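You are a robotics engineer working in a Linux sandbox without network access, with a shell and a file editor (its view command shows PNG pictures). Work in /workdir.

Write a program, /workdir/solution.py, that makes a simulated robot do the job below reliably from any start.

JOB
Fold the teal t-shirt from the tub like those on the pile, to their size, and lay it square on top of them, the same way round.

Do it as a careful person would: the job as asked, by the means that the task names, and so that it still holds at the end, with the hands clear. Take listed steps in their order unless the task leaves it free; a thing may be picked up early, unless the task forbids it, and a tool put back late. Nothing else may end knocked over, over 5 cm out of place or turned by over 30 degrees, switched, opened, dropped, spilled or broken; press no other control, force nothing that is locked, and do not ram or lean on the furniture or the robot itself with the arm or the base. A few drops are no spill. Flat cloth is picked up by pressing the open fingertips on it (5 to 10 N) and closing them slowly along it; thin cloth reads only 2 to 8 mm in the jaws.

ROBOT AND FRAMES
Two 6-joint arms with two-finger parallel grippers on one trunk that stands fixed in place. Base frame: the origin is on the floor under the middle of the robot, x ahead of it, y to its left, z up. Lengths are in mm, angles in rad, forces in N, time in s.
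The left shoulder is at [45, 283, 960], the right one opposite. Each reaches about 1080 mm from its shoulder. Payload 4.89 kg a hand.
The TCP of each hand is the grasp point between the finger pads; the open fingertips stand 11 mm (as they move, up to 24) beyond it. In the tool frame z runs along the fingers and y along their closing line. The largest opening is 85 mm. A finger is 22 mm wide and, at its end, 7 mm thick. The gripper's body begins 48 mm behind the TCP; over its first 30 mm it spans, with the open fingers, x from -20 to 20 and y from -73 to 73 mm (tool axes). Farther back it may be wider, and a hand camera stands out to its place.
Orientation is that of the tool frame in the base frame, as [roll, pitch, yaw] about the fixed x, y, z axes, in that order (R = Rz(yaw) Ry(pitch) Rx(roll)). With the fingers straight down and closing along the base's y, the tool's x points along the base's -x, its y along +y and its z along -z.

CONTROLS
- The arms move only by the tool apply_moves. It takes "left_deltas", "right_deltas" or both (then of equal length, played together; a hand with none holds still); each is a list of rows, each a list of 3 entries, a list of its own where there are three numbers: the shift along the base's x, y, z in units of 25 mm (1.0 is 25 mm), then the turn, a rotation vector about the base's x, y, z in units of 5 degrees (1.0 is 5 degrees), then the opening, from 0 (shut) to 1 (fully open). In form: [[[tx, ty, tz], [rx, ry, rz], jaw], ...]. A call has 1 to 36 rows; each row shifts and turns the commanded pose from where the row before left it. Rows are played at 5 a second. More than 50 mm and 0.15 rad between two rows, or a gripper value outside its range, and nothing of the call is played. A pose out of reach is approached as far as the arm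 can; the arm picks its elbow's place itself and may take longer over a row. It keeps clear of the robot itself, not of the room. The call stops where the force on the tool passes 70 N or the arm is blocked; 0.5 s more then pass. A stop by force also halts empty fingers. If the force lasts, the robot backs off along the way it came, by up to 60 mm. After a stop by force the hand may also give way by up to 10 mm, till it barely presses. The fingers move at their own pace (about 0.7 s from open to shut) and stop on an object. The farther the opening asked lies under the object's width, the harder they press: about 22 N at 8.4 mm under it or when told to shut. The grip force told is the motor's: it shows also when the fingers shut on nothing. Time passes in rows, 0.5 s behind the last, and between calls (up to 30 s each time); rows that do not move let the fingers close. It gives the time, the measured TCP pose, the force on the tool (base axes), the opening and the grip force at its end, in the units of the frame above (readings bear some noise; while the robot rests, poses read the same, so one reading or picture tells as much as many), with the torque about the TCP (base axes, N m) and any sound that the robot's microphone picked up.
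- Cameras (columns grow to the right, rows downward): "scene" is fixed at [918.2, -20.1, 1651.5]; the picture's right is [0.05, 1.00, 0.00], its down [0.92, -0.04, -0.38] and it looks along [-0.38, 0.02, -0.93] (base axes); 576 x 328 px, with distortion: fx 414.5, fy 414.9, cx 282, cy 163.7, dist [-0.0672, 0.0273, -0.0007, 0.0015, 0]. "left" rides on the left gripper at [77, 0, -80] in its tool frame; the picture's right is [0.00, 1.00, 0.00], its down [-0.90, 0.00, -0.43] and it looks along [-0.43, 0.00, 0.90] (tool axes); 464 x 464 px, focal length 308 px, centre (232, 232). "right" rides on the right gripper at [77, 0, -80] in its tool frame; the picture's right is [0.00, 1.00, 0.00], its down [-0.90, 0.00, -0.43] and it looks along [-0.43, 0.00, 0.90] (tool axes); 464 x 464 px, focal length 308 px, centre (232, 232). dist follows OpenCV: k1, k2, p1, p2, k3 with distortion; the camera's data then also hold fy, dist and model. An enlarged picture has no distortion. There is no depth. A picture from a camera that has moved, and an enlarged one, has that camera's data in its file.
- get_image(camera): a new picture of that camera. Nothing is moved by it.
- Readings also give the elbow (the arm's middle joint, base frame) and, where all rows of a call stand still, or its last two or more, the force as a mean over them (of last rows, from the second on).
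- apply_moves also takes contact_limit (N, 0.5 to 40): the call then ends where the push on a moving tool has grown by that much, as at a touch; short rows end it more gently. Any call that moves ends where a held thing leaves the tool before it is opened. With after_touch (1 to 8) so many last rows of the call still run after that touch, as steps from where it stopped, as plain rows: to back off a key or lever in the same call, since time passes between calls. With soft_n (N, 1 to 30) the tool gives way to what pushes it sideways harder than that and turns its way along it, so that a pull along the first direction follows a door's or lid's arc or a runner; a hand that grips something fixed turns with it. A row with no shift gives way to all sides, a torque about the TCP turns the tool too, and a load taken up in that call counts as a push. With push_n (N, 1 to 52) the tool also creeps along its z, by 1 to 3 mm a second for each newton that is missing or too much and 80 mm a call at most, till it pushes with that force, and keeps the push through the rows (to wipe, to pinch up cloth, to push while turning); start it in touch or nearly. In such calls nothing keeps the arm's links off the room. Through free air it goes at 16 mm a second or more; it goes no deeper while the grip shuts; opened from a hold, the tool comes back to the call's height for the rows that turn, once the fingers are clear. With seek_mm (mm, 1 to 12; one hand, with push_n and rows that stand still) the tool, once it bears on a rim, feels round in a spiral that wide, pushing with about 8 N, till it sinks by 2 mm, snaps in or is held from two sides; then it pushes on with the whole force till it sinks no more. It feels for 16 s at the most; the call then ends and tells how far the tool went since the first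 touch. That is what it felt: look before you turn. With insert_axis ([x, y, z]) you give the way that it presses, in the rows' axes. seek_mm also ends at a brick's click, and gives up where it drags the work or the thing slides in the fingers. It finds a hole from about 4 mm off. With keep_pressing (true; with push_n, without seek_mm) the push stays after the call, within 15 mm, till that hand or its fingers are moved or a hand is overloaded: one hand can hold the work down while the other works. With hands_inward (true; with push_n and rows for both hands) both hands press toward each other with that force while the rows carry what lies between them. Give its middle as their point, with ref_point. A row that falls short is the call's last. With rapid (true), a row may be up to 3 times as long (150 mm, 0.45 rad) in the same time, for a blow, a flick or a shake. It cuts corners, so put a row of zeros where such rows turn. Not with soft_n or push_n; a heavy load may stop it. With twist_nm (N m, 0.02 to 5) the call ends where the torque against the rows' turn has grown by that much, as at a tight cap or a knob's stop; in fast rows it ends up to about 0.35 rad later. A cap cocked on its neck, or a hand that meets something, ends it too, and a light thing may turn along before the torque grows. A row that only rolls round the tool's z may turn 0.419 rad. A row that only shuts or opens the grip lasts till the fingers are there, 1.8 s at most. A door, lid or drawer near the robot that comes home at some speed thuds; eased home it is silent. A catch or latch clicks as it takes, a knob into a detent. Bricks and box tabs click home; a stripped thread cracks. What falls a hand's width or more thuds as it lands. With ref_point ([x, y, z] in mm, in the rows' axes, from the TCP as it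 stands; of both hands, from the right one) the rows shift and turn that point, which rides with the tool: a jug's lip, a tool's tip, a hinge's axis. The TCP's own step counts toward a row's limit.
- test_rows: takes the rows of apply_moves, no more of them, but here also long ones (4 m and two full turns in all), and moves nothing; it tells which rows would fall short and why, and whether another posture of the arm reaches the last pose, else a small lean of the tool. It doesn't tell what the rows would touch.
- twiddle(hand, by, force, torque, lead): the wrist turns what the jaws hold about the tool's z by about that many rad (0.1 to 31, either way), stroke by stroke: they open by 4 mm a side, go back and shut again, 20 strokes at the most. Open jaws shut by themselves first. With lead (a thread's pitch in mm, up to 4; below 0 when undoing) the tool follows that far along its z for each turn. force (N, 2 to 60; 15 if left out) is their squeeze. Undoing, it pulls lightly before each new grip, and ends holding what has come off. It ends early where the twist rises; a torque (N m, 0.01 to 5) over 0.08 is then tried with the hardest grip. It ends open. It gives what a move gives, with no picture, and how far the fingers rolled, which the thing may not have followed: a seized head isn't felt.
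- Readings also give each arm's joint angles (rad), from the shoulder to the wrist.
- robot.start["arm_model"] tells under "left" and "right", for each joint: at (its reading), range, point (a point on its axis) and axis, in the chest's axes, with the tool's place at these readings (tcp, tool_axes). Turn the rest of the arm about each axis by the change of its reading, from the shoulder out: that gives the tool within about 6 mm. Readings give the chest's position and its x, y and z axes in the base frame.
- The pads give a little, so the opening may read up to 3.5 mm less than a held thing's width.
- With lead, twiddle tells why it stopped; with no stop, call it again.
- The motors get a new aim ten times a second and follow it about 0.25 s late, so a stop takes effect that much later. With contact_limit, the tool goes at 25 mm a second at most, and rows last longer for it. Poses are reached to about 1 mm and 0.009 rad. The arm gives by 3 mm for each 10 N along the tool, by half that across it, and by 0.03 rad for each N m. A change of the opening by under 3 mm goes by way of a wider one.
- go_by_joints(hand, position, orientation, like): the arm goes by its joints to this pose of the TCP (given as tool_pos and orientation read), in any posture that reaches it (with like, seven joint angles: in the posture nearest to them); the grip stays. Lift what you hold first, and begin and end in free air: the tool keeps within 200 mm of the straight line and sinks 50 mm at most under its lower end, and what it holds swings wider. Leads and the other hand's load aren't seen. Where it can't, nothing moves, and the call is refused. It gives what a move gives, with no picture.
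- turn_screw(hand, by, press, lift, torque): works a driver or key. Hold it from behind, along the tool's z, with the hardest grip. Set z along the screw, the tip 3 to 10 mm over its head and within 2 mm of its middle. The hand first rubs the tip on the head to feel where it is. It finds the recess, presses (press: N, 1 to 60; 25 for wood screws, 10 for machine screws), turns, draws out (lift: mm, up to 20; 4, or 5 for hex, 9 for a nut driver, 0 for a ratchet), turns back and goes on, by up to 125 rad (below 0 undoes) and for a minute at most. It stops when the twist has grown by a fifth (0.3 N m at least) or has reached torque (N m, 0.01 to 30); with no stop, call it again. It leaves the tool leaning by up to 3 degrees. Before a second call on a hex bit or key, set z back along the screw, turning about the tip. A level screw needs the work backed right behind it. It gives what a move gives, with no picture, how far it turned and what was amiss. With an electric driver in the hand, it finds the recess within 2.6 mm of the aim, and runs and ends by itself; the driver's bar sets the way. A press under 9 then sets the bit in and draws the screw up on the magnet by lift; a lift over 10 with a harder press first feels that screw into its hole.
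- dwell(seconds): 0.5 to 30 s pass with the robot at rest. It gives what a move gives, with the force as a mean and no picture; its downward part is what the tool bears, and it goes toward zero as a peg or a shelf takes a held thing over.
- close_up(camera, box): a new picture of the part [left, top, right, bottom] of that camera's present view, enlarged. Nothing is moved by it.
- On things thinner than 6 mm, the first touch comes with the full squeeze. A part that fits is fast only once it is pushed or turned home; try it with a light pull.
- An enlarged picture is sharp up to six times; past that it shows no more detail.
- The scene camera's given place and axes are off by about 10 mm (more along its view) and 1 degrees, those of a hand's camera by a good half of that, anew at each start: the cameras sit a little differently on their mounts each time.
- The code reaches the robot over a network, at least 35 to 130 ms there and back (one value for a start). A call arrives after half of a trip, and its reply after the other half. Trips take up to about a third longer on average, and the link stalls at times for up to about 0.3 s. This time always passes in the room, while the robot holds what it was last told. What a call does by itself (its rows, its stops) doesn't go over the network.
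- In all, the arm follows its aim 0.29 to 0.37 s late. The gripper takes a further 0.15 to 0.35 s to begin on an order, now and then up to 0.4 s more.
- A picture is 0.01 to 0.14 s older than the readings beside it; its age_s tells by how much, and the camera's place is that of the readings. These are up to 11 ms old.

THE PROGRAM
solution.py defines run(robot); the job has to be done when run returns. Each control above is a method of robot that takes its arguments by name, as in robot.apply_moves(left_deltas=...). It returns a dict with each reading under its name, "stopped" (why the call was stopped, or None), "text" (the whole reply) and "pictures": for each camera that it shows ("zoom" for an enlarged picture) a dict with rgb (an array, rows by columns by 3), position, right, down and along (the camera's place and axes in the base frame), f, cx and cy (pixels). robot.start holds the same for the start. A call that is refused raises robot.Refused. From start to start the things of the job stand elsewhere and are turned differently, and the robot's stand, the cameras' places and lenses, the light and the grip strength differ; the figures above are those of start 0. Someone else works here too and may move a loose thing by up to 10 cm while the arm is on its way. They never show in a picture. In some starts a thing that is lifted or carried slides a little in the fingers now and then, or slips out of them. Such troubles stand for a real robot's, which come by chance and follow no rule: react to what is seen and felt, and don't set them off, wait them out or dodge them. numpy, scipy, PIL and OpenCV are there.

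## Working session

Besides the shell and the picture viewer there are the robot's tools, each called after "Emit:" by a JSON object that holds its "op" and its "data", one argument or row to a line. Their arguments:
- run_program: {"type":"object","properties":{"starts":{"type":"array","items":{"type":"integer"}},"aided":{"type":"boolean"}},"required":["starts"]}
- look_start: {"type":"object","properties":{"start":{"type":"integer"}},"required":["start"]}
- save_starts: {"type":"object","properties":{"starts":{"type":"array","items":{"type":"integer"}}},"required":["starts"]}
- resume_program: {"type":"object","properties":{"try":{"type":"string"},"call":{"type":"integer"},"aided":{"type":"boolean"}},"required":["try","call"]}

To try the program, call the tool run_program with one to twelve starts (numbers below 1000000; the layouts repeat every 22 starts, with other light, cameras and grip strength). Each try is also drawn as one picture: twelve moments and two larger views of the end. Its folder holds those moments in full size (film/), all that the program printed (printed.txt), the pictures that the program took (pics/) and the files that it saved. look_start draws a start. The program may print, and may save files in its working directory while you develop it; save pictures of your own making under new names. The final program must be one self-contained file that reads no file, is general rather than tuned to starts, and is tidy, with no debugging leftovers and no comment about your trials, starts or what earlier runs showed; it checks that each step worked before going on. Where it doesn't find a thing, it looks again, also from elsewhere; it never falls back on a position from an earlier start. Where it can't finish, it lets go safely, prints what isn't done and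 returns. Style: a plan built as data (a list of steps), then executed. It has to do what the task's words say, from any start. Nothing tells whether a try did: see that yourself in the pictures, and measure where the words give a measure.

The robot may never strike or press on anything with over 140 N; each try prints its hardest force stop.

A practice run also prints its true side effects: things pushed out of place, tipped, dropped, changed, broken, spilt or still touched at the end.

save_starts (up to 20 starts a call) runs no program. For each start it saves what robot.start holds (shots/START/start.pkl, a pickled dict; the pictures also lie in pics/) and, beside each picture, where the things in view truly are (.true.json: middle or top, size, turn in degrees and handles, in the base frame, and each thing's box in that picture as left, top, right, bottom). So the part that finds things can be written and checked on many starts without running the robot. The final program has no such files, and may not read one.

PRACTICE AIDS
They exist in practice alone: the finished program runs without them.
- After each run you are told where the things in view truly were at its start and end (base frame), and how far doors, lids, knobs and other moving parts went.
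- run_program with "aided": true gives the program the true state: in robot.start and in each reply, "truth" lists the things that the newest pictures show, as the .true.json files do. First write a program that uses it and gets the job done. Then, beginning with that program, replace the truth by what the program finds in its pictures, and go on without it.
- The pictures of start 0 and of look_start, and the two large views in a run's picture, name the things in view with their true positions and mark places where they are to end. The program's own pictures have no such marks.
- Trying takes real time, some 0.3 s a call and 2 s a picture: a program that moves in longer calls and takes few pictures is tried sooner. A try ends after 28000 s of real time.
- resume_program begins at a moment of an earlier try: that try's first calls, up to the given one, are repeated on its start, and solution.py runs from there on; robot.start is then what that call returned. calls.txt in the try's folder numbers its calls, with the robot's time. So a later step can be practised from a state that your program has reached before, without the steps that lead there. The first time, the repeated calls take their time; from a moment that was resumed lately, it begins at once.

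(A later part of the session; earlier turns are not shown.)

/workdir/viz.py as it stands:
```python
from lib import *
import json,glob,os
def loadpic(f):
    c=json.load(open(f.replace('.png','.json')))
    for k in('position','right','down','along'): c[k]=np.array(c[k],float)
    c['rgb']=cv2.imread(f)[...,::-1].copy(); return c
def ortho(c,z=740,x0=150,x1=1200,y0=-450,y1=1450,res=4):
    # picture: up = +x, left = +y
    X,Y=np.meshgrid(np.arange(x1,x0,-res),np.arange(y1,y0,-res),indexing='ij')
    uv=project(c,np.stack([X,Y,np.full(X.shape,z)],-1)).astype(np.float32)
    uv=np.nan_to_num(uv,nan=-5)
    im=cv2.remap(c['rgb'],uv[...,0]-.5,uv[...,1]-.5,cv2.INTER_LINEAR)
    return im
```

```bash
cd /workdir/src; cat a_arms.py
```

```text
"""Unfold a crumpled t-shirt, fold it like those on the pile and lay it on top of them."""
from contextlib import suppress
from itertools import product

import cv2
import numpy as np
from scipy import ndimage
from scipy.optimize import least_squares
from scipy.spatial.transform import Rotation

LEFT, RIGHT = HANDS = "left", "right"
SIDE = {LEFT: 1, RIGHT: -1}
UP = np.array([0.0, 0.0, 1.0])


class Trouble(Exception):
    """A step did not work."""


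class Unseen(Trouble):
    """A picture does not show what was looked for."""


def unit(v):
    v = np.asarray(v, float)
    return v / np.linalg.norm(v)


def heading(degrees):
    return np.stack([np.cos(np.radians(degrees)), np.sin(np.radians(degrees))], axis=-1)


def bearing(v):
    return np.degrees(np.arctan2(np.asarray(v)[..., 1], np.asarray(v)[..., 0]))


def left_of(v):
    return np.array([-v[1], v[0]])


def nearest_turn(angle, to, period=360.0):
    return to + (angle - to + period / 2) % period - period / 2


def dot(a, b):
    return (a * b).sum(axis=-1)


class Box:
    """A rectangle on the table: its middle, the unit vector along it, its length and its width."""

    def __init__(self, middle, way, length=0.0, width=0.0):
        self.middle, self.way, self.length, self.width = np.array(middle, float), unit(way), length, width

    def point(self, along, across=0.0):
        return self.middle + along * self.way + across * left_of(self.way)

    def local(self, points):
        return (np.asarray(points) - self.middle) @ np.stack([self.way, left_of(self.way)], axis=1)

    def distance(self, points):
        return np.linalg.norm((abs(self.local(points)) - (self.length / 2, self.width / 2)).clip(0), axis=-1)


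# ---------------------------------------------------------------- arms
# A pose is [x, y, z, yaw, lean_x, lean_y]: the place of the shut fingertips, which point down,
# are turned by yaw and then lean by so many degrees toward x and y. They close across the yaw's
# heading, and the hand's camera sits behind it.

ARM_FOOT = {LEFT: np.array([60.0, 420.0, 960.0]), RIGHT: np.array([60.0, -420.0, 960.0])}
UPPER_ARM, FOREARM, WRIST_STEP, ARM_SIDESTEP, TOOL_LENGTH = 425.0, 392.0, 100.0, 134.0, 266.0
SHUT_TIPS = 24.0            # how far the shut fingertips stand beyond the TCP
LINK_BALLS = [(65, 2), (62, 6), (60, 2), (48, 7), (45, 2), (45, 2)]     # radius and number, link by link
HAND_BALLS = np.array([[0, 0, -224, 42], [0, 0, -184, 42], [0, 0, -144, 42],
                       [0, 45, -86, 28], [0, -45, -86, 28], [77, 0, -112, 28]], float)
RADII = np.r_[np.repeat(*zip(*LINK_BALLS)), HAND_BALLS[:, 3]]
BRISK, CARRY, GENTLE = 95.0, 45.0, 25.0     # mm a row
STILL = [[0, 0, 0], [0, 0, 0]]


def pose(xy, z, yaw, lean=(0.0, 0.0)):
    return np.array([xy[0], xy[1], z, yaw, lean[0], lean[1]], float)


def raised(p, by):
    return p + np.array([0, 0, by, 0, 0, 0])


def tool_turn(p):
    lean = Rotation.from_rotvec(p[..., [5, 4, 3]] * (1, -1, 0), degrees=True)
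    return lean * Rotation.from_rotvec(p[..., 3:4] * UP, degrees=True) * Rotation.from_euler("y", np.pi)


def outward(hand, xy):
    return unit(np.asarray(xy[:2]) - ARM_FOOT[hand][:2])


def wrist_yaw(hand, xy, yaw, period=360.0):
    """Of the equal yaws, the one nearest the middle of the wrist's range."""
    return nearest_turn(yaw, bearing(outward(hand, xy)) + 12 * SIDE[hand], period)


class Posture:
    """How an arm stands for each of many poses: its stretch, its wrist's twist and balls that fill it."""

    def __init__(self, hand, poses):
        poses = np.atleast_2d(poses)
        axes = tool_turn(poses).as_matrix()
        fingers, foot = axes[..., 2], ARM_FOOT[hand]
        self.wrist = poses[:, :3] - TOOL_LENGTH * fingers
        reach = self.wrist - foot
        radius = np.hypot(reach[:, 0], reach[:, 1]).clip(ARM_SIDESTEP)
        swing = bearing(reach) + SIDE[hand] * np.degrees(np.arcsin(ARM_SIDESTEP / radius))
        ahead = np.c_[heading(swing), 0 * swing]
        inward = SIDE[hand] * np.cross(ahead, UP)
        pitch = np.arctan2(dot(fingers, ahead), -fingers[:, 2])[:, None]
        step = np.cos(pitch) * ahead + np.sin(pitch) * UP
        out, up = dot(reach - WRIST_STEP * step, ahead).clip(1), (reach - WRIST_STEP * step)[:, 2]
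        span = np.hypot(out, up)
        self.stretch = span / (UPPER_ARM + FOREARM)
        twist = np.degrees(np.arctan2(-dot(axes[..., 1], step), -dot(axes[..., 0], step)))
        self.twist = nearest_turn(twist, poses[:, 3] - swing)
        rise = (np.arctan2(up, out) + np.arccos(
            ((span ** 2 + UPPER_ARM ** 2 - FOREARM ** 2) / (2 * span * UPPER_ARM)).clip(-1, 1)))[:, None]
        shoulder = foot + ARM_SIDESTEP * inward
        elbow = shoulder + UPPER_ARM * (np.cos(rise) * ahead + np.sin(rise) * UP)
        knuckle = self.wrist - WRIST_STEP * step
        joints = [foot, shoulder, elbow, elbow - ARM_SIDESTEP * inward, knuckle - ARM_SIDESTEP * inward, knuckle, self.wrist]
        balls = [a + (b - a) * (k + 1) / n for a, b, (_, n) in zip(joints, joints[1:], LINK_BALLS) for k in range(n)]
        self.balls = np.stack(balls + [poses[:, :3] + axes @ ball[:3] for ball in HAND_BALLS], axis=1)


def in_reach(hand, p):
    return 0.22 < Posture(hand, p).stretch[0] < 0.965


def eased(n):
    """Speeds for n rows that start softly and end more softly still."""
    return np.minimum(np.arange(1, n + 1) / 2, np.arange(n, 0, -1) ** 1.5 / 5).clip(0, 1)


class Arms:
    """Moves the hands along paths of poses, clear of each other and of the room."""

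    def __init__(self, robot):
        self.robot = robot
        self.now = robot.start
        self.jaw = {h: min(1.0, self.now[h + "_width"] / 85.0) for h in HANDS}
        self.floor, self.wall, self.blocks = 0.0, 1e4, {}

    def at(self, hand):
        turn = Rotation.from_euler("xyz", self.now[hand + "_orientation"])
        fingers = turn.apply(UP)
        tips = self.now[hand + "_tool_pos"] + SHUT_TIPS * fingers
        lean = fingers[:2] / max(1e-9, np.hypot(*fingers[:2])) * np.degrees(np.arccos(min(1, -fingers[2])))
        p = pose(tips, tips[2], 0, lean)
        p[3] = -(tool_turn(p).inv() * turn).as_rotvec(degrees=True)[2]
        twist = Posture(hand, p).twist[0]
        p[3] += nearest_turn(twist, 0) - twist
        return p

    def width(self, hand):
        return self.now[hand + "_width"]

    def strain(self, pairs):
        """How badly each pair of poses breaks the arms' limits or comes too near to anything."""
        flat = pairs.reshape(-1, 2, 6)
        left, right = postures = [Posture(hand, flat[:, k]) for k, hand in enumerate(HANDS)]
        a, b = left.balls.astype(np.float32), right.balls.astype(np.float32)
        apart = np.sqrt((dot(a, a)[:, :, None] + dot(b, b)[:, None] - 2 * a @ b.transpose(0, 2, 1)).clip(0))
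        faults = [(50 - (apart - (RADII[:, None] + RADII).astype(np.float32)).min(axis=(1, 2))) / 5]
        for k, arm in enumerate(postures):
            balls, radii = arm.balls[:, -10:], RADII[-10:]
            free = np.minimum(balls[..., 2] - self.floor, self.wall - 25 - balls[..., 0])
            for box, top in self.blocks.values():
                free = np.minimum(free, np.hypot(box.distance(balls[..., :2]), (balls[..., 2] - top).clip(0)) - 5)
            faults += [(arm.stretch - 0.96) / 0.005, (0.25 - arm.stretch) / 0.01, (180 - arm.wrist[:, 0]) / 8,
                       (abs(arm.twist) - 162) / 2, (np.hypot(*flat[:, k, 4:].T) - 60) / 2, (14 - (free - radii).min(axis=1)) / 2]
        return (np.clip(faults, 0, None) ** 2).sum(axis=0).reshape(pairs.shape[:-2])

    def settle(self, wishes, moving, pinching=False):
        """Turns and leans the moving hands as little as frees them of strain. wishes holds options
        of stations of pose pairs; gives the best option. A pinch keeps both fingertips level."""
        chance = np.random.default_rng(0)
        best, moving = wishes.copy(), np.array([h in moving for h in HANDS])
        for spread in np.geomspace(24, 1.5, 16):
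            nudges = chance.normal(size=(40, 1, 1, 2, 3)) * moving[:, None] * (chance.random((40, 1, 1, 2, 1)) < 0.7)
            nudges[0] = 0
            trials = best + np.concatenate([0 * nudges, spread * nudges], axis=-1)
            if pinching:
                first = trials[:, :, 0]
                level = heading(first[..., 3])
                first[..., moving, 4:] = (level * dot(first[..., 4:], level)[..., None])[..., moving, :]
            change = trials - wishes
            others = np.pad(best - wishes, [(0, 0), (1, 1), (0, 0), (0, 0)], "edge")
            strain = self.strain(trials)
            cost = strain + (change ** 2 + (change - others[:, :-2]) ** 2 + (change - others[:, 2:]) ** 2).sum(axis=(-1, -2)) / 400
            pick = cost.argmin(axis=0)[None]
            best = np.take_along_axis(trials, pick[..., None, None], axis=0)[0]
        option = cost.min(axis=0).sum(axis=1).argmin()
        return best[option], np.take_along_axis(strain, pick, axis=0)[0, option].max()

    def paired(self, paths):
        """The hands' paths side by side; a hand whose path has ended, or that has none, waits."""
        count = max(len(path) for path in paths.values())
        return np.stack([(list(paths.get(h, [])) + [paths.get(h, [self.at(h)])[-1]] * count)[:count] for h in HANDS], axis=1)

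    def plan(self, routes):
        """The handiest of several routes that begin with a pinch, with either side of each hand ahead."""
        options = []
        for route in routes:
            for halves in product((-90, 90), repeat=len(route)):
                turned = {}
                for (hand, path), half in zip(route.items(), halves):
                    path = np.array(path)
                    yaw = (path[:, 3].min() + path[:, 3].max()) / 2
                    path[:, 3] += wrist_yaw(hand, path[:, :2].mean(axis=0), yaw - half, 180) + half - yaw
                    turned[hand] = path
                options.append(self.paired(turned))
        best, strain = self.settle(np.array(options), routes[0], pinching=True)
        if strain > 30:
            raise Trouble("the hands cannot get at the cloth")
        return {h: list(best[:, HANDS.index(h)]) for h in routes[0]}

    def play(self, rows, per_call=36, **options):
        for first in range(0, len(next(iter(rows.values()))), per_call):
            part = {h: r[first:first + per_call] for h, r in rows.items()}
            self.now = self.robot.apply_moves(**{h + "_deltas": r for h, r in part.items()}, **options)
            self.jaw.update({h: r[-1][2] for h, r in part.items()})
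            if self.now["stopped"]:
                break
        return self.now["stopped"]

    def move(self, paths, pace=CARRY, jaw=None, release=None, exact=False, **options):
        """Takes each hand through its poses, all in step, easing in and out. jaw sets openings on
        the way. release opens hands that far before they start, and keeps it for the first leg."""
        release = release or {}
        jaw = {**self.jaw, **release, **(jaw or {})}
        corners = self.paired({h: [self.at(h), *path] for h, path in paths.items()})
        per_row = np.array([pace] * 3 + [7.5 * max(1.0, pace / CARRY)] * 3)

        def durations(way):
            return np.linalg.norm((np.diff(way, axis=0) / per_row).reshape(-1, 4, 3), axis=2).max(axis=1) + 1e-3

        pieces = (durations(corners) * pace // 120).astype(int) + 1
        way = np.concatenate([corners[:1]] + [np.linspace(a, b, n + 1)[1:] for a, b, n in zip(corners, corners[1:], pieces)])
        if not exact and self.strain(way[1:]).max() > 1:
            way[1:] = self.settle(way[None, 1:], paths)[0]
        marks = np.r_[0, np.cumsum(durations(way))]
        n = int(marks[-1]) + 2
        while eased(n).sum() < marks[-1]:
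            n += 1
        times = np.r_[0, np.cumsum(eased(n))] / eased(n).sum() * marks[-1]
        rows = {}
        for hand in paths:
            steps = np.stack([np.interp(times, marks, column) for column in way[:, HANDS.index(hand)].T], axis=1)
            turns = tool_turn(steps)
            shifts = np.diff(steps[:, :3] - SHUT_TIPS * turns.apply(UP), axis=0) / 25
            rolls = (turns[1:] * turns[:-1].inv()).as_rotvec(degrees=True) / 5
            early = float(release.get(hand, jaw[hand]))
            openings = np.where((times[:-1] < marks[pieces[0]]) & (len(pieces) > 1), early, float(jaw[hand]))
            rows[hand] = [STILL + [early]] * bool(release) + [
                list(row) for row in zip(shifts.tolist(), rolls.tolist(), openings.tolist())]
        if pace > CARRY:
            options["rapid"] = True
        return self.play(rows, int(170 // pace) if "contact_limit" in options else 36, **options)

    def set_jaws(self, jaw):
        return self.play({h: [STILL + [float(j)]] * 2 for h, j in jaw.items()})

    def rest(self):
        self.now = self.robot.dwell(seconds=0.5)
```

```bash
cd /workdir/src; cat b_sight.py c_table.py d_cloth.py
```

```text
# ---------------------------------------------------------------- pictures

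CAMERA_IN_TOOL = np.array([77.0, 0.0, -80.0 - SHUT_TIPS])
CLEAR_RAY = np.array([-0.2, 0.0, 0.98])     # the middle of what the fingers leave free, in tool axes


def look_pose(hand, xy, z, height, yaw):
    """A pose from which the hand's camera, so high over z, has xy in the clear part of its view."""
    for lean in range(-8, 50, 2):
        p = pose(xy, z, wrist_yaw(hand, xy, yaw), heading(yaw) * min(lean, 0) + outward(hand, xy) * max(lean, 0))
        turn = tool_turn(p)
        ray = turn.apply(CLEAR_RAY)
        p[:3] += ray * height / ray[2] - turn.apply(CAMERA_IN_TOOL)
        if in_reach(hand, p):
            break
    return p


class View:
    """A hand camera's picture. mount is the camera's small turn (degrees) and shift on its bracket."""

    def __init__(self, picture, mount):
        self.rgb = np.ascontiguousarray(picture["rgb"])
        self.f, self.middle = picture["f"], np.array([picture["cx"], picture["cy"]]) - 0.5
        self.told_axes = np.stack([picture["right"], picture["down"], picture["along"]], axis=1)
        self.told_place = np.array(picture["position"], float)
        self.mount = mount
        rows, columns = np.indices(self.rgb.shape[:2]) / len(self.rgb)
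        self.clear = ((rows < 0.58) | (abs(columns - 0.5) < 0.22)) & (rows < 0.95)
        self.features = None

    def placed(self, mount):
        return (self.told_place + self.told_axes @ mount[3:],
                self.told_axes @ Rotation.from_rotvec(mount[:3], degrees=True).as_matrix())

    def pixels(self, points):
        place, axes = self.placed(self.mount)
        local = (points - place) @ axes
        return (self.f * local[..., :2] / np.maximum(local[..., 2:], 1e-3) + self.middle).clip(-1e4, 1e4)

    def find_features(self):
        if self.features is None:
            sift = cv2.SIFT_create(1500, contrastThreshold=0.008)
            spots, looks = sift.detectAndCompute(cv2.cvtColor(self.rgb, cv2.COLOR_RGB2GRAY), self.clear.astype(np.uint8))
            pixels = np.array([s.pt for s in spots]).reshape(-1, 2) - 0.25
            self.features = np.c_[(pixels - self.middle) / self.f, np.ones(len(pixels))], looks
        return self.features


def calibrate(views, mount):
    """Fits one camera's mount so that the views' rays meet, and gives the points where they do."""
    pairs = []
    for i, one in enumerate(views):
        for j, other in enumerate(views[:i]):
            (rays_a, looks_a), (rays_b, looks_b) = one.find_features(), other.find_features()
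            if len(rays_a) > 1 and len(rays_b) > 1 and (one.mount is mount or other.mount is mount):
                pairs += [(i, j, *rays_a[best.queryIdx], *rays_b[best.trainIdx])
                          for best, second in cv2.BFMatcher().knnMatch(looks_a, looks_b, k=2)
                          if best.distance < 0.8 * second.distance]
    if len(pairs) < 60:
        raise Trouble("the pictures show too little in common")

    def meet(trial, pairs):
        places, axes = map(np.array, zip(*[v.placed(trial if v.mount is mount else v.mount) for v in views]))
        i, j = pairs[:, :2].astype(int).T
        a, b = np.einsum("nij,nj->ni", axes[i], pairs[:, 2:5]), np.einsum("nij,nj->ni", axes[j], pairs[:, 5:])
        normal, base = np.cross(a, b), places[j] - places[i]
        size = (normal ** 2).sum(axis=1) + 1e-12
        along = (np.cross(base, b) * normal).sum(axis=1) / size
        return (base * normal).sum(axis=1) / np.sqrt(size), places[i] + a * along[:, None]

    pairs = np.array(pairs)
    miss, points = meet(np.zeros(6), pairs)
    pairs = pairs[(abs(miss) < 25) & (points[:, 2] > 400) & (points[:, 2] < 1000)]
    likely = np.array([0.6, 0.6, 0.6, 5, 5, 5])
    mount[:] = least_squares(lambda m: np.r_[meet(m, pairs)[0], m / likely], np.zeros(6), loss="cauchy", f_scale=1.5).x
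    miss, points = meet(mount, pairs)
    return points[abs(miss) < 1.5]


def tint(rgb):
    """Red and blue against green, as logarithms: the same in light and shade."""
    level = np.log(np.asarray(rgb, np.float32) + 3)
    return level[..., [0, 2]] - level[..., [1]]


class Chart:
    """A level plane seen from straight above, in cells of so many mm."""

    def __init__(self, low, high, z, cell):
        self.low, self.cell, self.z = np.array(low, float), cell, z
        self.xy = self.low + cell * np.stack(np.indices(np.ceil((np.array(high) - self.low) / cell).astype(int)), axis=-1)

    def draw(self, view):
        """The view's colours on the plane, and which cells it sees."""
        pixels = view.pixels(np.dstack([self.xy, np.full(self.xy.shape[:2], self.z)])).astype(np.float32)
        rgb = cv2.remap(cv2.GaussianBlur(view.rgb, (0, 0), 0.6), pixels, None, cv2.INTER_LINEAR)
        return rgb, cv2.remap(view.clear.astype(np.uint8), pixels, None, cv2.INTER_NEAREST) > 0

    def outline(self, mask):
        rings = cv2.findContours(mask.astype(np.uint8), cv2.RETR_EXTERNAL, cv2.CHAIN_APPROX_NONE)[0]
        return self.low + self.cell * max(rings, key=len)[:, 0, ::-1]

    def area(self, mask):
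        return mask.sum() * self.cell ** 2

    def value(self, grid, points):
        cells = (np.asarray(points, float) - self.low) / self.cell
        return ndimage.map_coordinates(grid.astype(np.float32), np.moveaxis(np.atleast_2d(cells), -1, 0), order=1)


def disc(radius):
    return cv2.getStructuringElement(cv2.MORPH_ELLIPSE, (2 * radius + 1, 2 * radius + 1))


def opened(mask, radius):
    return cv2.morphologyEx(mask.astype(np.uint8), cv2.MORPH_OPEN, disc(radius)) > 0


def closed(mask, radius):
    return cv2.morphologyEx(mask.astype(np.uint8), cv2.MORPH_CLOSE, disc(radius)) > 0


def largest(mask):
    labels, count = ndimage.label(mask)
    if not count:
        return mask
    return ndimage.binary_fill_holes(labels == 1 + np.argmax(np.bincount(labels.ravel())[1:]))


def hull_of(mask):
    hull = np.zeros(mask.shape, np.uint8)
    if mask.any():
        cv2.fillConvexPoly(hull, cv2.convexHull(np.argwhere(mask)[:, ::-1].astype(np.int32)), 1)
    return hull > 0


TUB_HEIGHT = 70.0


def is_teal(rgb):
    red, blue = np.moveaxis(tint(rgb), -1, 0)
    return (red < -0.3) & (blue > -0.35) & (blue < 0.2)


def is_red(rgb):
    red, blue = np.moveaxis(tint(rgb), -1, 0)
    return (red > 0.6) & (blue > -0.45)


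def warmth(rgb):
    return -np.diff(tint(rgb), axis=-1)[..., 0]


def box_round(outline, way):
    """The rectangle that fits an outline's four sides, with its length about along way."""
    turn = nearest_turn(cv2.minAreaRect(outline.astype(np.float32))[2], bearing(way), 90)
    box = Box(outline.mean(axis=0), heading(turn))
    for _ in range(3):
        local = box.local(outline)
        low, high = np.percentile(local, [3, 97], axis=0)
        local -= (low + high) / 2
        half, places, slopes, weights = (high - low) / 2, np.zeros((2, 2)), [], []
        for axis in (0, 1):
            for k, sign in enumerate((-1, 1)):
                side = local[(sign * local[:, axis] > half[axis] / 2) & (abs(local[:, 1 - axis]) < 0.8 * half[1 - axis])]
                if len(side) < 5:
                    raise Unseen("an outline has no four sides")
                run, rise = side[:, 1 - axis], side[:, axis]
                fit = np.polyfit(run, rise, 1)
                places[axis, k] = np.median(rise)
                slopes.append(fit[0] * (1 if axis else -1))
                weights.append(np.ptp(run) ** 3 / (np.var(rise - np.polyval(fit, run)) + 4))
        turn += np.degrees(np.arctan(np.average(slopes, weights=weights)))
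        box = Box(box.point(*((low + high) / 2 + places.mean(axis=1))), heading(turn), *(places[:, 1] - places[:, 0]))
    return box


class Table:
    """The table as the first views show it: its height and edges, and about where things are on it."""

    def __init__(self, views, points):
        heights = np.arange(400.0, 1000.0)
        self.z = heights[np.exp(-((points[:, 2:] - heights) / 4) ** 2).sum(axis=0).argmax()]
        self.chart = chart = Chart((100, -600), (1300, 1600), self.z, 5)
        drawn = [chart.draw(v) for v in views]
        seen = np.sum([sees for _, sees in drawn], axis=0)
        colours = np.concatenate([rgb[sees] for rgb, sees in drawn])
        warm = warmth(colours[~is_red(colours)])
        self.wood = np.median(warm[warm > (np.percentile(warm, 10) + np.percentile(warm, 90)) / 2])

        def share(test):
            return np.sum([test(rgb) & sees for rgb, sees in drawn], axis=0) / np.maximum(seen, 1)

        self.bare = share(self.is_wood) > 0.49
        top = largest(opened(self.bare | (share(is_red) > 0.5), 4))
        if chart.area(top) < 3e5:
            raise Unseen("the table was not found")
        x, y = np.where(top[..., None], chart.xy, np.nan).transpose(2, 0, 1)
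        columns, rows = top.sum(axis=0) > 40, top.sum(axis=1) > 40
        self.low = np.array([np.median(np.nanmin(x[:, columns], axis=0)), np.percentile(np.nanmin(y[rows], axis=1), 30)])
        self.high = np.array([np.percentile(np.nanmax(x[:, columns], axis=0), 70), np.median(np.nanmax(y[rows], axis=1))])
        on = self.holds(chart.xy, 5)
        teal, red = on & (share(is_teal) > 0.5), on & (share(is_red) > 0.5)
        pale = on & (share(self.is_pale) > 0.5)
        blobs = {"shirt": largest(opened(teal, 1)), "pile": largest(opened(red, 1)), "tub": largest(opened(pale, 9))}
        for name, blob in blobs.items():
            if chart.area(blob) < 8000:
                raise Unseen(f"the {name} was not found")
        self.places = {name: chart.xy[blob].mean(axis=0) for name, blob in blobs.items()}
        movable = cv2.dilate((blobs["shirt"] | blobs["tub"]).astype(np.uint8), disc(14)) > 0
        self.taken = opened(on & (seen > 0) & ~self.bare & ~movable, 2)

    def is_wood(self, rgb):
        return (warmth(rgb) > self.wood - 0.26) & ~is_red(rgb)

    def is_pale(self, rgb):
        return (warmth(rgb) <= self.wood - 0.26) & (warmth(rgb) > self.wood - 0.72) & ~is_teal(rgb)

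    def holds(self, xy, margin=0.0):
        return ((xy > self.low + margin) & (xy < self.high - margin)).all(axis=-1)


def find_tub(table, view, near, way):
    """The tub's rim, from a view above it, with its length as nearly along way as may be."""
    chart = Chart(near - 320, near + 320, table.z + TUB_HEIGHT, 2)
    rgb, sees = chart.draw(view)
    eye = view.placed(view.mount)[0]
    behind = eye[:2] + (chart.xy - eye[:2]) * (eye[2] - table.z) / (eye[2] - chart.z)
    rim = largest(opened(table.is_pale(rgb) & sees & table.holds(behind, 10), 10))
    if chart.area(rim) < 20000:
        raise Unseen("the tub was not found")
    tub = box_round(chart.outline(rim), way)
    if tub.width > tub.length:
        tub = Box(tub.middle, heading(nearest_turn(bearing(tub.way) + 90, bearing(way), 180)), tub.width, tub.length)
    return tub


def teal_near(view, xy, z, reach):
    rgb, sees = Chart(xy - reach, xy + reach, z, 5).draw(view)
    return (is_teal(rgb) & sees).sum() > 3


def find_pile(view, near, z):
    """The pile's top at its height: a box that runs toward the collar."""
    chart = Chart(near - 300, near + 300, z, 1.5)
    rgb, sees = chart.draw(view)
    top = hull_of(largest(closed(opened(closed(is_red(rgb), 3) & sees, 1), 16)))
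    printed = chart.xy[ndimage.binary_erosion(top, iterations=6) & (tint(rgb)[..., 0] < 0.4)]
    if chart.area(top) < 20000 or len(printed) < 50:
        raise Unseen("the pile was not found")
    return box_round(chart.outline(top), chart.xy[top].mean(axis=0) - printed.mean(axis=0))


BODY_WIDTH, BODY_LENGTH = 345.0, 468.0      # a flat t-shirt, at the hem and from the hem to the collar
SHOULDER_LENGTH = 448.0                     # from the hem to a shoulder
WAIST, CHEST = (40, 200), (200, 410)        # stretches of its sides, from the hem


class Cloth:
    """The teal shirt as one view shows it."""

    def __init__(self, view, near, z):
        self.chart = chart = Chart(near - 480, near + 480, z, 2)
        rgb, sees = chart.draw(view)
        teal = opened(is_teal(rgb) & sees, 1)
        self.mask = largest(closed(teal, 4))
        self.area = chart.area(self.mask)
        if self.area < 6000:
            raise Unseen("the shirt was not found")
        self.outline = chart.outline(self.mask)
        self.points = chart.xy[::2, ::2][self.mask[::2, ::2]]
        self.middle = self.points.mean(axis=0)
        white = rgb[..., [0, 2]].min(axis=-1) > 0.95 * np.median(rgb[teal & self.mask, 1])
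        self.printed = chart.xy[white & ~teal & closed(self.mask, 22)]
        self.red = is_red(rgb) & sees

    def tip(self, end, depth=30.0):
        """Where to pinch the tip of the cloth at a point of its outline, and the yaw to do it with."""
        distance = np.linalg.norm(self.points - end, axis=1)
        return self.points[distance < depth].mean(axis=0), bearing(self.points[distance < 2 * depth].mean(axis=0) - end)

    def bulk(self, end):
        """How much cloth lies round a point of the outline: little at a sharp tip."""
        return (np.linalg.norm(self.points - end, axis=1) < 60).sum()

    def end_toward(self, way):
        return self.outline[np.argmax(self.outline @ way)]

    def end_of(self, line, inset):
        """The point of a line that lies so far inside the outline, where the line leaves the cloth."""
        along, across = line.local(self.points).T
        on = along[abs(across) < 7]
        if len(on) < 20:
            raise Trouble("the shirt does not lie as expected")
        return line.point(on.max() + 2 - inset)

    def pile_under(self, top, pile):
        """Where a pile of known size lies under this cloth, whose box is top, by what shows of it."""
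        whole = box_round(self.chart.outline(largest(closed(self.mask | self.red, 2))), top.way)
        spare = np.array([whole.length - pile.length, whole.width - pile.width]).clip(0) / 2
        return Box(whole.point(*(spare * (top.local(whole.middle) / 2).clip(-1, 1))), whole.way, pile.length, pile.width)


def line_through(points, way):
    """The line that fits points, running about along way, and how far they stray from it."""
    if len(points) < 10:
        raise Trouble("an edge of the shirt was not found")
    dx, dy, x, y = cv2.fitLine(points.astype(np.float32), cv2.DIST_HUBER, 3, 0.01, 0.01).ravel()
    line = Box((x, y), np.array([dx, dy]) * np.sign(way @ (dx, dy)))
    return line, np.percentile(abs(line.local(points)[:, 1]), 92)


def lower_body(cloth, way):
    """How well the cloth's end behind way fills a hem's width, and the frame of that end."""
    along, across = Box(cloth.middle, way).local(cloth.points).T
    hem = np.percentile(along, 0.7) - 2
    lower = along < hem + 190
    right, left = np.percentile(across[lower], [0.7, 99.3]) + [-2, 2]
    misfit = max(0, abs((left - right) / BODY_WIDTH - 0.96) - 0.07)
    frame = Box(Box(cloth.middle, way).point(hem, (left + right) / 2), way, along.max() + 2 - hem, left - right)
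    return lower.sum() * 16 / (190 * (left - right)) - misfit, frame


class Body:
    """The shirt, found by its square lower end. frame starts at the hem and runs to the collar;
    a side is 1 for the frame's left and -1 for its right."""

    def __init__(self, cloth, ways=heading(np.arange(0, 360, 3))):
        self.fill, self.frame = max((lower_body(cloth, way) for way in ways), key=lambda found: found[0])
        self.cloth = cloth
        self.along, self.across = self.frame.local(cloth.outline).T

    def corner(self, side):
        return self.cloth.outline[np.argmax(np.where(self.along < 130, side * self.across - self.along, -np.inf))]

    def cuff(self, side):
        upper = self.along > self.frame.length / 2
        return self.cloth.outline[np.argmax(np.where(upper, side * self.across + 0.3 * self.along, -np.inf))]

    def sleeve(self, side):
        """How far a cuff stands out beyond the body."""
        return side * self.frame.local(self.cuff(side))[1] - self.frame.width / 2

    def edge(self, side, stretch=WAIST):
        picked = (self.along > stretch[0]) & (self.along < stretch[1]) & (side * self.across > 0)
        return line_through(self.cloth.outline[picked], self.frame.way)

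    def bluntness(self, side):
        """How far a corner of the hem falls short of a square one."""
        return np.linalg.norm(self.corner(side) - self.frame.point(0, side * self.frame.width / 2))

    def is_square(self):
        """Whether the lower body lies open, with straight sides and both of its corners."""
        return (self.fill > 0.96 and self.frame.length > 290 and self.frame.width > 300
                and all(self.bluntness(side) < 48 and self.edge(side)[1] < 7 for side in (1, -1)))

    def is_known(self):
        """Whether the outline is near enough to a shirt's to tell its corners and cuffs."""
        return self.is_square() or (self.fill > 0.9 and self.frame.length > 290 and self.frame.width > 280
                                    and all(self.bluntness(side) < 60 and self.sleeve(side) > 0 for side in (1, -1)))

    def shoulder(self, side):
        """How far from the hem a shoulder lies."""
        return self.along[abs(self.across - side * 100) < 6].max()

    def is_flat(self, tuck):
        """Whether all of the shirt lies open, with no corner or shoulder tucked in by more than so much."""
        sleeves = sorted(self.sleeve(side) for side in (1, -1))
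        return (self.is_square() and self.frame.length > 430 and self.cloth.area > 140000 and sleeves[0] > 15 and sleeves[1] > 60
                and max(self.bluntness(1), self.bluntness(-1), 1.3 * abs(self.shoulder(1) - self.shoulder(-1))) < tuck)

    def face_up(self):
        """Whether the print is up. A yoke that has fallen over the body shows the other face."""
        shown = len(self.cloth.printed)
        if self.is_square() and self.frame.length < 350 and shown < 12:
            return True
        return shown > 700

    def centre_line(self):
        """The line from the middle of the hem, between the sides and, as far as they allow, toward the collar."""
        hem = (self.corner(1) + self.corner(-1)) / 2
        sides = bearing(sum(self.edge(side, (40, 240))[0].way for side in (1, -1)))
        collar = self.across[self.along > self.frame.length - 24]
        toward = bearing(self.frame.point(self.frame.length, (collar.min() + collar.max()) / 2) - hem)
        return Box(hem, heading(sides + 0.4 * np.clip(nearest_turn(toward - sides, 0), -4, 4)))
```

```bash
cd /workdir; cat pk.py summ.py zs.py t_half.py; ls runs runs/025* | head -60; nproc
```

```text
"""flat, packet and top side by side"""
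import sys,glob,re,cv2,numpy as np
from sheet import top; from mont import mont
run=sys.argv[1]; ims=[]
for k in sys.argv[2:]:
    d=f'runs/{run}_start{k}'; F=[f for f in sorted(glob.glob(d+'/pics/*.png')) if '000_' not in f and 'zoom' not in f and 'scene' not in f]; n=-1; got={}
    for l in open(d+'/log.txt'):
        if re.match(r'#\d+ pic ',l): n+=1
        if l.startswith('STAGE smooth'): got['pre']=n
        if l.startswith('STAGE fold the far'): got['flat']=n
        if l.startswith('STAGE fold the shirt in'): got['strip']=n
        if l.startswith('STAGE bring'): got['packet']=n
        if l.startswith('TOP '): got.setdefault('top',n); got['end']=n
    for key,(res,half,z) in dict(pre=(2.2,330,744),flat=(2.2,330,744),strip=(2.2,330,744),packet=(1.2,180,754),end=(1.2,180,793)).items():
        ims.append(cv2.resize(top(F[got[key]],res,half,z=z),(300,300)) if key in got else np.zeros((300,300,3),np.uint8))
mont(ims,'pics/m.png',5)
"""short table of a batch"""
import sys,re,numpy as np
run=sys.argv[1]
for k in sys.argv[2:]:
    L=open(f'runs/{run}_start{k}/log.txt').read().split('\n'); print('==',k,*[l[8:] for l in L if l.startswith('VARIANT')])
    tops=[i for i,l in enumerate(L) if l.startswith('TOP ')]; seen=set()
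    for i,l in enumerate(L):
        if l.startswith('BODY') and not L[i+1].startswith('PROFILE'): print('  ',l[5:])
        if l.startswith('PROFILE 1') or l.startswith('PACKET') or l.startswith('STRIP') or 'Traceback' in l: print('  ',l[:170])
        if l.startswith('PRINT') and l[:40] not in seen: seen.add(l[:40]); print('  ',l[:150],'x',sum(m==l for m in L))
        if l.startswith('GATE') and 'REFUSE' in l: print('  ',l)
        if i in tops[:1]+tops[-1:]:
            red=re.search(r"'red', \[([-\d.]+), ([-\d.]+), [\d.]+\], ([-\d.]+)",L[i-1]); te=re.search(r"TRUE \[([-\d.]+), ([-\d.]+)",l); off=''
            if red and te:
                rx,ry,yaw=map(float,red.groups()); a=np.radians(yaw+90); d=np.array([float(te.group(1))-rx,float(te.group(2))-ry])
                off=f"true off {d@[np.cos(a),np.sin(a)]:.0f},{d@[-np.sin(a),np.cos(a)]:.0f} turn {float(re.search(r'way ([-.0-9]+)',l).group(1))-yaw-90:.1f}"
            print('  ',l.split('TRUE')[0],off)
"""zoom pictures side by side: python3 zs.py RUN idx,idx,... starts"""
import sys,glob,cv2,numpy as np
from mont import mont
run=sys.argv[1]; idx=[int(i) for i in sys.argv[2].split(',')]; ims=[]; S=int(__import__('os').environ.get('S',320))
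for k in sys.argv[3:]:
    F=sorted(glob.glob(f'runs/{run}_start{k}/pics/*zoom*.png'))
    for i in idx:
        if -len(F)<=i<len(F):
            im=cv2.resize(cv2.imread(F[i]),(S,S),interpolation=cv2.INTER_AREA); cv2.putText(im,f'{k}/{F[i].split("/")[-1][:3]}',(3,14),0,.5,(0,255,255),1)
        else: im=np.zeros((S,S,3),np.uint8)
        ims.append(im)
mont(ims,'pics/m.png',int(__import__('os').environ.get('C',len(idx))))
"""the half fold, in the frame of the hands' last places"""
import sys,glob,re,importlib.util,numpy as np
from viz import loadpic
import lib
sp=importlib.util.spec_from_file_location('s','solution.py'); S=importlib.util.module_from_spec(sp); sp.loader.exec_module(S); S.log=lambda *a:None
def mids(c,line,at):
    al,ac=line.local(c.outline).T
    return ' '.join(f"{(ac[abs(al-a)<4].min()+ac[abs(al-a)<4].max())/2:+3.0f}:{np.ptp(ac[abs(al-a)<4]):3.0f}" if (abs(al-a)<4).any() else '   -   ' for a in at)
for d in [d for r in sys.argv[1:] for d in sorted(glob.glob(f'runs/{r}_start*'))]:
    F=[f for f in sorted(glob.glob(d+'/pics/*.png')) if '000_' not in f and 'zoom' not in f and 'scene' not in f]; n=-1; tr=None
    views=[S.View(loadpic(f),None) for f in F[:7]]; m=np.zeros(6)
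    for v in views: v.mount=m
    S.calibrate(views,m)
    def cloth(n,z):
        p=loadpic(F[n]); return S.Cloth(S.View(p,m),lib.backproj(p,np.array([232,153.]),z)[:2],z)
    L=open(d+'/log.txt').read().split('\n'); out=None
    for i,l in enumerate(L):
        if re.match(r'#\d+ pic ',l): n+=1
        g=re.search(r'\((\[\[.*\]\]),',l)
        if g: tr=np.array(eval(g.group(1)))[:,:2]
        if l.startswith('STAGE fold the shirt in half'):
            c=cloth(n,746.); t0=tr; b=S.Body(c,[S.unit(tr[4]-tr[:2].mean(axis=0))]); near,far=[b.edge(s,S.CHEST)[0] for s in(1,-1)]
            st=S.Box((near.middle+far.middle)/2,near.way+far.way); al=st.local(c.outline)[:,0]; st=S.Box(st.point(al.min()),st.way)
            out=f"{d[5:]:12} way {S.bearing(st.way):5.1f} strip {mids(c,st,(20,120,240,330,400))} neck {st.local(tr[4])[1]:+3.0f}"; k=0
        if l.startswith('PACKET') and out and k==0:
            k=1; g=re.match(r'PACKET \[(-?\d+),(-?\d+)\] way ([-\d.]+) (\S+)',l); c=cloth(n,754.); al=st.local(c.outline)[:,0]
            out+=f" | drawn {st.local(t0[4])[0]-st.local(tr[4])[0]:3.0f} neck {st.local(tr[4])[1]:+3.0f} hem {np.sort(st.local(tr[:2])[:,1]).round().astype(int)} pk {mids(c,st,(al.min()+25,al.min()+190))} turn {float(g[3])-S.bearing(st.way):+.1f}"; pk=S.Box((float(g[1]),float(g[2])),S.heading(float(g[3])))
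        g=re.match(r'TOP \[(-?\d+),(-?\d+)\] way ([-\d.]+) (\S+) out (\d+) extent \[(.*?)\]',l)
        if g and out and k==1:
            k=2; t=S.Box((float(g[1]),float(g[2])),S.heading(float(g[3]))).local(tr)*[1,-1]
            print(out,'| top',g[6].split()[1],'hem',np.sort(t[:2,1]).round().astype(int),'neck %+.0f'%t[4,1])
runs:
004_start0
005_start0
005_start1
005_start10
005_start2
005_start3
005_start4
005_start5
005_start6
005_start7
005_start8
005_start9
006_start11
006_start12
006_start13
006_start14
006_start15
006_start16
006_start17
006_start18
006_start19
006_start20
006_start21
007_start0
008_start1
008_start17
008_start19
008_start2
008_start20
008_start3
008_start4
008_start6
009_start1
009_start12
009_start14
009_start15
009_start17
009_start18
009_start19
009_start2
009_start20
009_start3
009_start6
009_start8
010_start0
010_start1
010_start12
010_start13
010_start19
010_start20
010_start21
010_start3
010_start5
010_start7
010_start8
010_start9
011_start0
011_start1
011_start12
2
```

```bash
cd /workdir; python3 pk.py 025 1 3 5 7 9 11; python3 summ.py 025 0 1 3 5 7 9 11 | cut -c1-200; python3 t_half.py 025 024
```

```text
== 0 strokes 1
   fill 1.00 [365,252] way -9.0 366x351 A 133 blunt [22, 7] stray [2, 1] slv [99, 91] print 0 sh [350, 364]
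   fill 1.00 [615,-22] way 99.0 465x347 A 168 blunt [11, 12] stray [2, 2] slv [86, 108] print 0 sh [438, 436]
   fill 1.00 [615,-22] way 99.0 465x347 A 168 blunt [11, 10] stray [2, 2] slv [84, 108] print 0 sh [438, 436]
   PROFILE 1 15:-72/80 60:-94/89 120:-98/94 180:-95/96 240:-93/95 300:-93/91 360:-94/87 410:-92/88
   PACKET [571,212] way 97.6 224x183 out 13 extent [239. 191.] -100:-96/92 -70:-96/92 -35:-91/91 0:-94/93 35:-94/91 70:-88/93 100:-87/89
   TOP [437,480] way -18.8 234x207 out 24 extent [247. 236.] local [ 0. -0.] print 1356 [-33.   2.]  true off -8,1 turn -4.8
   TOP [474,838] way 3.4 238x208 out 21 extent [252. 235.] local [-1.  1.] print 1377 [-32.   0.]  true off -7,3 turn -4.6
   PRINT The shirt lies folded on the pile. x 1
== 1 strokes 2
   fill 1.00 [349,168] way -3.0 368x348 A 137 blunt [8, 9] stray [2, 2] slv [102, 95] print 0 sh [365, 361]
   fill 0.99 [596,-89] way 93.0 468x335 A 165 blunt [25, 15] stray [1, 1] slv [105, 67] print 0 sh [446, 444]
   fill 0.99 [590,-87] way 90.0 468x337 A 166 blunt [22, 16] stray [1, 1] slv [115, 52] print 0 sh [446, 442]
   PROFILE 1 15:-90/50 60:-98/58 120:-104/63 180:-107/65 240:-111/65 300:-113/65 360:-117/65 410:-121/64
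   PACKET [610,184] way 89.4 237x184 out 11 extent [250. 192.] -100:-95/97 -70:-95/93 -35:-94/92 0:-92/92 35:-92/91 70:-91/91 100:-91/91
   TOP [429,461] way -27.9 248x203 out 8 extent [257. 216.] local [-0.  0.] print 1470 [-27.  -8.]  
   TOP [484,843] way 28.7 249x204 out 8 extent [259. 215.] local [0. 0.] print 1489 [-26.  -9.]  true off -10,-2 turn -2.3
   PRINT The shirt lies folded on the pile. x 1
== 3 strokes 2
   fill 0.65 [559,-52] way 33.0 371x304 A 53 blunt [55, 36] stray [133, 9] slv [105, -173] print 461 sh [246, 103]
   fill 1.00 [590,-73] way 90.0 420x320 A 135 blunt [6, 14] stray [2, 3] slv [80, 40] print 1039 sh [394, 392]
   fill 0.99 [608,-130] way 93.0 420x308 A 140 blunt [25, 17] stray [3, 2] slv [126, 57] print 0 sh [407, 395]
   fill 0.99 [605,-131] way 93.0 435x315 A 144 blunt [17, 30] stray [4, 3] slv [114, 62] print 0 sh [410, 398]
   fill 1.01 [598,-113] way 90.0 448x312 A 150 blunt [4, 16] stray [2, 2] slv [118, 54] print 0 sh [432, 412]
   PROFILE 1 15:-75/41 60:-89/70 120:-93/95 180:-96/101 240:-98/100 300:-98/102 360:-101/102 410:-101/95
   PACKET [584,150] way 90.1 218x208 out 18 extent [238. 216.] -100:-98/108 -70:-104/108 -35:-104/110 0:-106/106 35:-106/100 70:-104/96 100:-90/80
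   TOP [438,416] way -11.9 241x220 out 11 extent [263. 235.] local [-1.  0.] print 1544 [-38.  23.]  true off -5,1 turn 2.1
   TOP [453,776] way 24.5 242x219 out 12 extent [265. 236.] local [-1. -0.] print 1371 [-32.  19.]  true off -4,2 turn 1.5
   PRINT The shirt lies folded on the pile. x 1
== 5 strokes 2
   fill 1.00 [368,364] way -3.0 357x348 A 132 blunt [9, 8] stray [1, 1] slv [104, 92] print 4 sh [353, 351]
   fill 1.00 [616,133] way 96.0 453x344 A 162 blunt [10, 26] stray [2, 2] slv [90, 87] print 0 sh [431, 433]
   fill 1.01 [614,134] way 96.0 479x341 A 173 blunt [10, 14] stray [1, 1] slv [88, 97] print 0 sh [456, 454]
   PROFILE 1 15:-80/75 60:-86/81 120:-91/86 180:-95/90 240:-92/91 300:-92/90 360:-91/84 410:-94/93
   PACKET [596,217] way 98.6 222x190 out 12 extent [236. 196.] -100:-97/98 -70:-97/95 -35:-95/96 0:-96/95 35:-97/95 70:-92/96 100:-88/94
   TOP [440,468] way -22.0 230x204 out 20 extent [246. 226.] local [-0. -2.] print 1136 [-30.  -0.]  true off -7,-10 turn -7.0
   TOP [511,953] way -11.9 234x201 out 21 extent [250. 227.] local [-0. -2.] print 1079 [-27.   5.]  true off -6,-11 turn -5.9
   PRINT The shirt lies folded on the pile. x 1
== 7 strokes 2
   fill 1.00 [468,425] way 3.0 363x345 A 125 blunt [11, 13] stray [1, 2] slv [101, 82] print 34 sh [350, 332]
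   fill 1.00 [692,247] way 93.0 445x344 A 155 blunt [8, 19] stray [1, 2] slv [98, 57] print 0 sh [422, 419]
   fill 1.00 [690,247] way 93.0 478x339 A 169 blunt [6, 13] stray [1, 1] slv [95, 84] print 0 sh [456, 452]
   PROFILE 1 15:-87/57 60:-85/69 120:-93/77 180:-95/85 240:-98/89 300:-98/93 360:-100/94 410:-100/95
   PACKET [676,298] way 94.7 225x198 out 9 extent [237. 207.] -100:-104/92 -70:-103/96 -35:-100/98 0:-98/100 35:-97/100 70:-98/101 100:-96/99
   TOP [501,543] way -21.6 237x225 out 19 extent [255. 246.] local [  0. -15.] print 1533 [-29. -13.]  true off 0,-1 turn -7.6
   GATE the folded shirt has not the pile' [-0.4  -0.91  0.65  1.02  0.8 ] REFUSE
   PRINT Could not lay the shirt on the pile: the folded shirt has not the pile's size and shape x 1
== 9 strokes 2
   fill 0.99 [477,406] way -9.0 343x344 A 122 blunt [25, 7] stray [2, 2] slv [89, 100] print 34 sh [335, 339]
   fill 1.00 [692,132] way 96.0 447x343 A 161 blunt [8, 17] stray [1, 3] slv [96, 94] print 0 sh [419, 423]
   fill 1.01 [690,133] way 96.0 479x339 A 172 blunt [8, 7] stray [1, 2] slv [97, 96] print 0 sh [455, 453]
   PROFILE 1 15:-84/77 60:-86/85 120:-89/91 180:-94/96 240:-96/99 300:-97/98 360:-100/100 410:-101/94
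   PACKET [689,207] way 90.7 236x198 out 12 extent [249. 202.] -100:-100/100 -70:-98/100 -35:-99/100 0:-99/99 35:-101/99 70:-100/98 100:-100/94
   TOP [487,450] way -14.2 245x203 out 10 extent [264. 217.] local [-0.  0.] print 1614 [-30.  10.]  true off -4,-1 turn 0.8
   TOP [549,1034] way 10.6 244x206 out 12 extent [262. 216.] local [2. 7.] print 1678 [-27.  11.]  true off -2,4 turn -0.4
   PRINT The shirt lies folded on the pile. x 1
== 11 strokes 2
   fill 0.59 [522,96] way 21.0 331x306 A 49 blunt [130, 84] stray [109, 58] slv [152, -89] print 0 sh [253, 156]
   fill 0.92 [522,75] way 33.0 401x325 A 87 blunt [21, 8] stray [23, 35] slv [80, -101] print 0 sh [319, 179]
   fill 1.00 [582,60] way 96.0 464x334 A 161 blunt [7, 9] stray [8, 2] slv [94, 64] print 1256 sh [434, 444]
   fill 0.97 [632,-2] way 99.0 457x332 A 157 blunt [40, 26] stray [10, 3] slv [138, -1] print 27 sh [438, 421]
   PRINT Could not lay the shirt flat: the shirt will not lie flat x 1
025_start0   way  96.2 strip  +0:137  -7:192  +1:189  +0:184  +1:183 neck  -9 | drawn  98 neck  -1 hem [-35  50] pk  +1:189 +10:181 turn +1.4 | top 236. hem [-111   42] neck +10
025_start1   way  90.6 strip  -7:110  +0:162  -1:174  +1:180  -0:182 neck +16 | drawn  62 neck +11 hem [-57  82] pk  +1:192  -3:182 turn -1.2 | top 216. hem [-73  95] neck +18
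025_start10  way  90.4 strip  -8:186  +2:204  +0:198  -4:184  +3:190 neck +36 | drawn 116 neck +36 hem [-28  57] pk  +6:216  +3:194 turn -0.3 | top 223. hem [-67  55] neck +21
025_start2   way  85.8 strip -18:181  -3:197  -0:193  -2:185  +2:185 neck +20 | drawn  54 neck +24 hem [-31  29] pk  -0:203  +3:197 turn +1.6 | top 211. hem [-66  56] neck +14
025_start3   way  91.5 strip -50: 40  -4:188  -0:198  +2:202  -1:200 neck  -0 | drawn  59 neck  -6 hem [-27  58] pk +10:214  -3:198 turn -1.4 | top 235. hem [-38  81] neck -18
025_start4   way  90.4 strip -13:120  -3:152  +0:172  +0:182  -0:190 neck +11 | drawn 160 neck +16 hem [-80  23] pk  +5:190  +5:192 turn -0.2 | top 226. hem [-70  66] neck +7
025_start5   way  95.0 strip  -1:151  -2:175  -0:186  +0:183  -0:183 neck  -2 | drawn 253 neck  +7 hem [-60  29] pk  -4:195 +10:190 turn +3.6 | top 226. hem [-111   57] neck +12
025_start6   way  88.8 strip  -4:154  +4:174  +2:188  -3:178  +3:192 neck +30 | drawn  87 neck +15 hem [-92  24] pk  +8:194  -7:190 turn -4.0 | top 217. hem [-105   81] neck +19
025_start7   way  92.9 strip -11:130  -1:164  +2:186  +1:191  +1:197 neck  +6 | drawn 291 neck +22 hem [-85  48] pk  +6:201 +15:202 turn +1.8 | top 246. hem [-134   49] neck +44
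025_start8   way  91.7 strip -12:146  -7:174  -1:184  +2:186  -2:192 neck  +8 | drawn 262 neck +15 hem [-78  37] pk  +8:202  +6:194 turn -3.7 | top 224. hem [-97  48] neck +30
025_start9   way  95.8 strip  +0:133  -1:175  +0:193  +0:195  -0:201 neck  +0 | drawn 256 neck -21 hem [-93  30] pk  +2:201 -15:201 turn -5.1 | top 217. hem [-108   67] neck +1
024_start34  way  88.6 strip -10:128  -3:178  +0:190  +1:196  +0:202 neck  +9 | drawn 220 neck +11 hem [-61  38] pk  +6:204  +2:200 turn -1.5 | top 212. hem [-79  40] neck +21
024_start35  way  92.6 strip +15: 62  -3:176  +1:206  -0:212  +1:217 neck +27 | drawn  78 neck +24 hem [-79  43] pk  +8:220  +1:212 turn -2.6 | top 240. hem [-96  68] neck +19
024_start41  way  93.7 strip -24:130  -2:183  +0:195  +0:199  -1:201 neck +16 | drawn  64 neck  +2 hem [-35  62] pk -11:204 -12:200 turn +1.0 | top 224. hem [-63  84] neck +8
024_start42  way  91.9 strip -11:180  -3:198  -0:196  +1:196  -0:198 neck +12 | drawn  60 neck  +2 hem [-34  46] pk -10:200  -8:200 turn +1.6 | top 228. hem [-68  72] neck +15
024_start43  way  95.4 strip -14:173  -3:197  -0:205  +1:206  -2:207 neck -11 | drawn 141 neck  -9 hem [-84  38] pk  +5:210  -2:208 turn -1.5 | top 238. hem [-79  82] neck -19
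024_start44  way  94.8 strip  -5:169  -2:185  +0:193  -0:195  -0:199 neck +13 | drawn  74 neck +16 hem [-10  16] pk  -5:199  +4:197 turn +3.2 | top 214. hem [-29  42] neck +12
024_start45  way  92.2 strip  +1:140  -3:190  -0:194  +0:194  +1:200 neck  +8 | drawn  69 neck +14 hem [-75  32] pk  +3:196  +9:200 turn +0.2 | top 224. hem [-98  63] neck +21
024_start47  way  92.6 strip  -7:164  -5:182  +2:186  +2:187  +0:194 neck +18 | drawn  66 neck +18 hem [-55  12] pk  -7:196  +1:192 turn +3.0 | top 218. hem [-67  36] neck +19
024_start49  way  94.2 strip  +0:175  +5:195  -1:197  -1:189  +3:198 neck +35 | drawn 217 neck  +5 hem [-96  43] pk  -4:213 -17:199 turn -2.7 | top 239. hem [-81 111] neck -10
024_start51  way  91.3 strip  -4:132  -1:168  -0:194  +1:208  -1:212 neck  -8 | drawn 272 neck +13 hem [-71  42] pk +16:206 +16:208 turn -0.8 | top 221. hem [-100   67] neck -4
024_start52  way  87.8 strip  +1:136  +4:166  +1:190  -1:200  -1:202 neck +27 | drawn 222 neck +30 hem [-52  52] pk  +4:204  +1:198 turn -4.3 | top 221. hem [-76  73] neck +36
024_start53  way  95.9 strip  +8:149  +9:187  +1:191  -2:185  +1:193 neck  +8 | drawn 221 neck -36 hem [ 4 39] pk -22:199 -28:199 turn +2.7 | top 238. hem [-34 119] neck -18
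```

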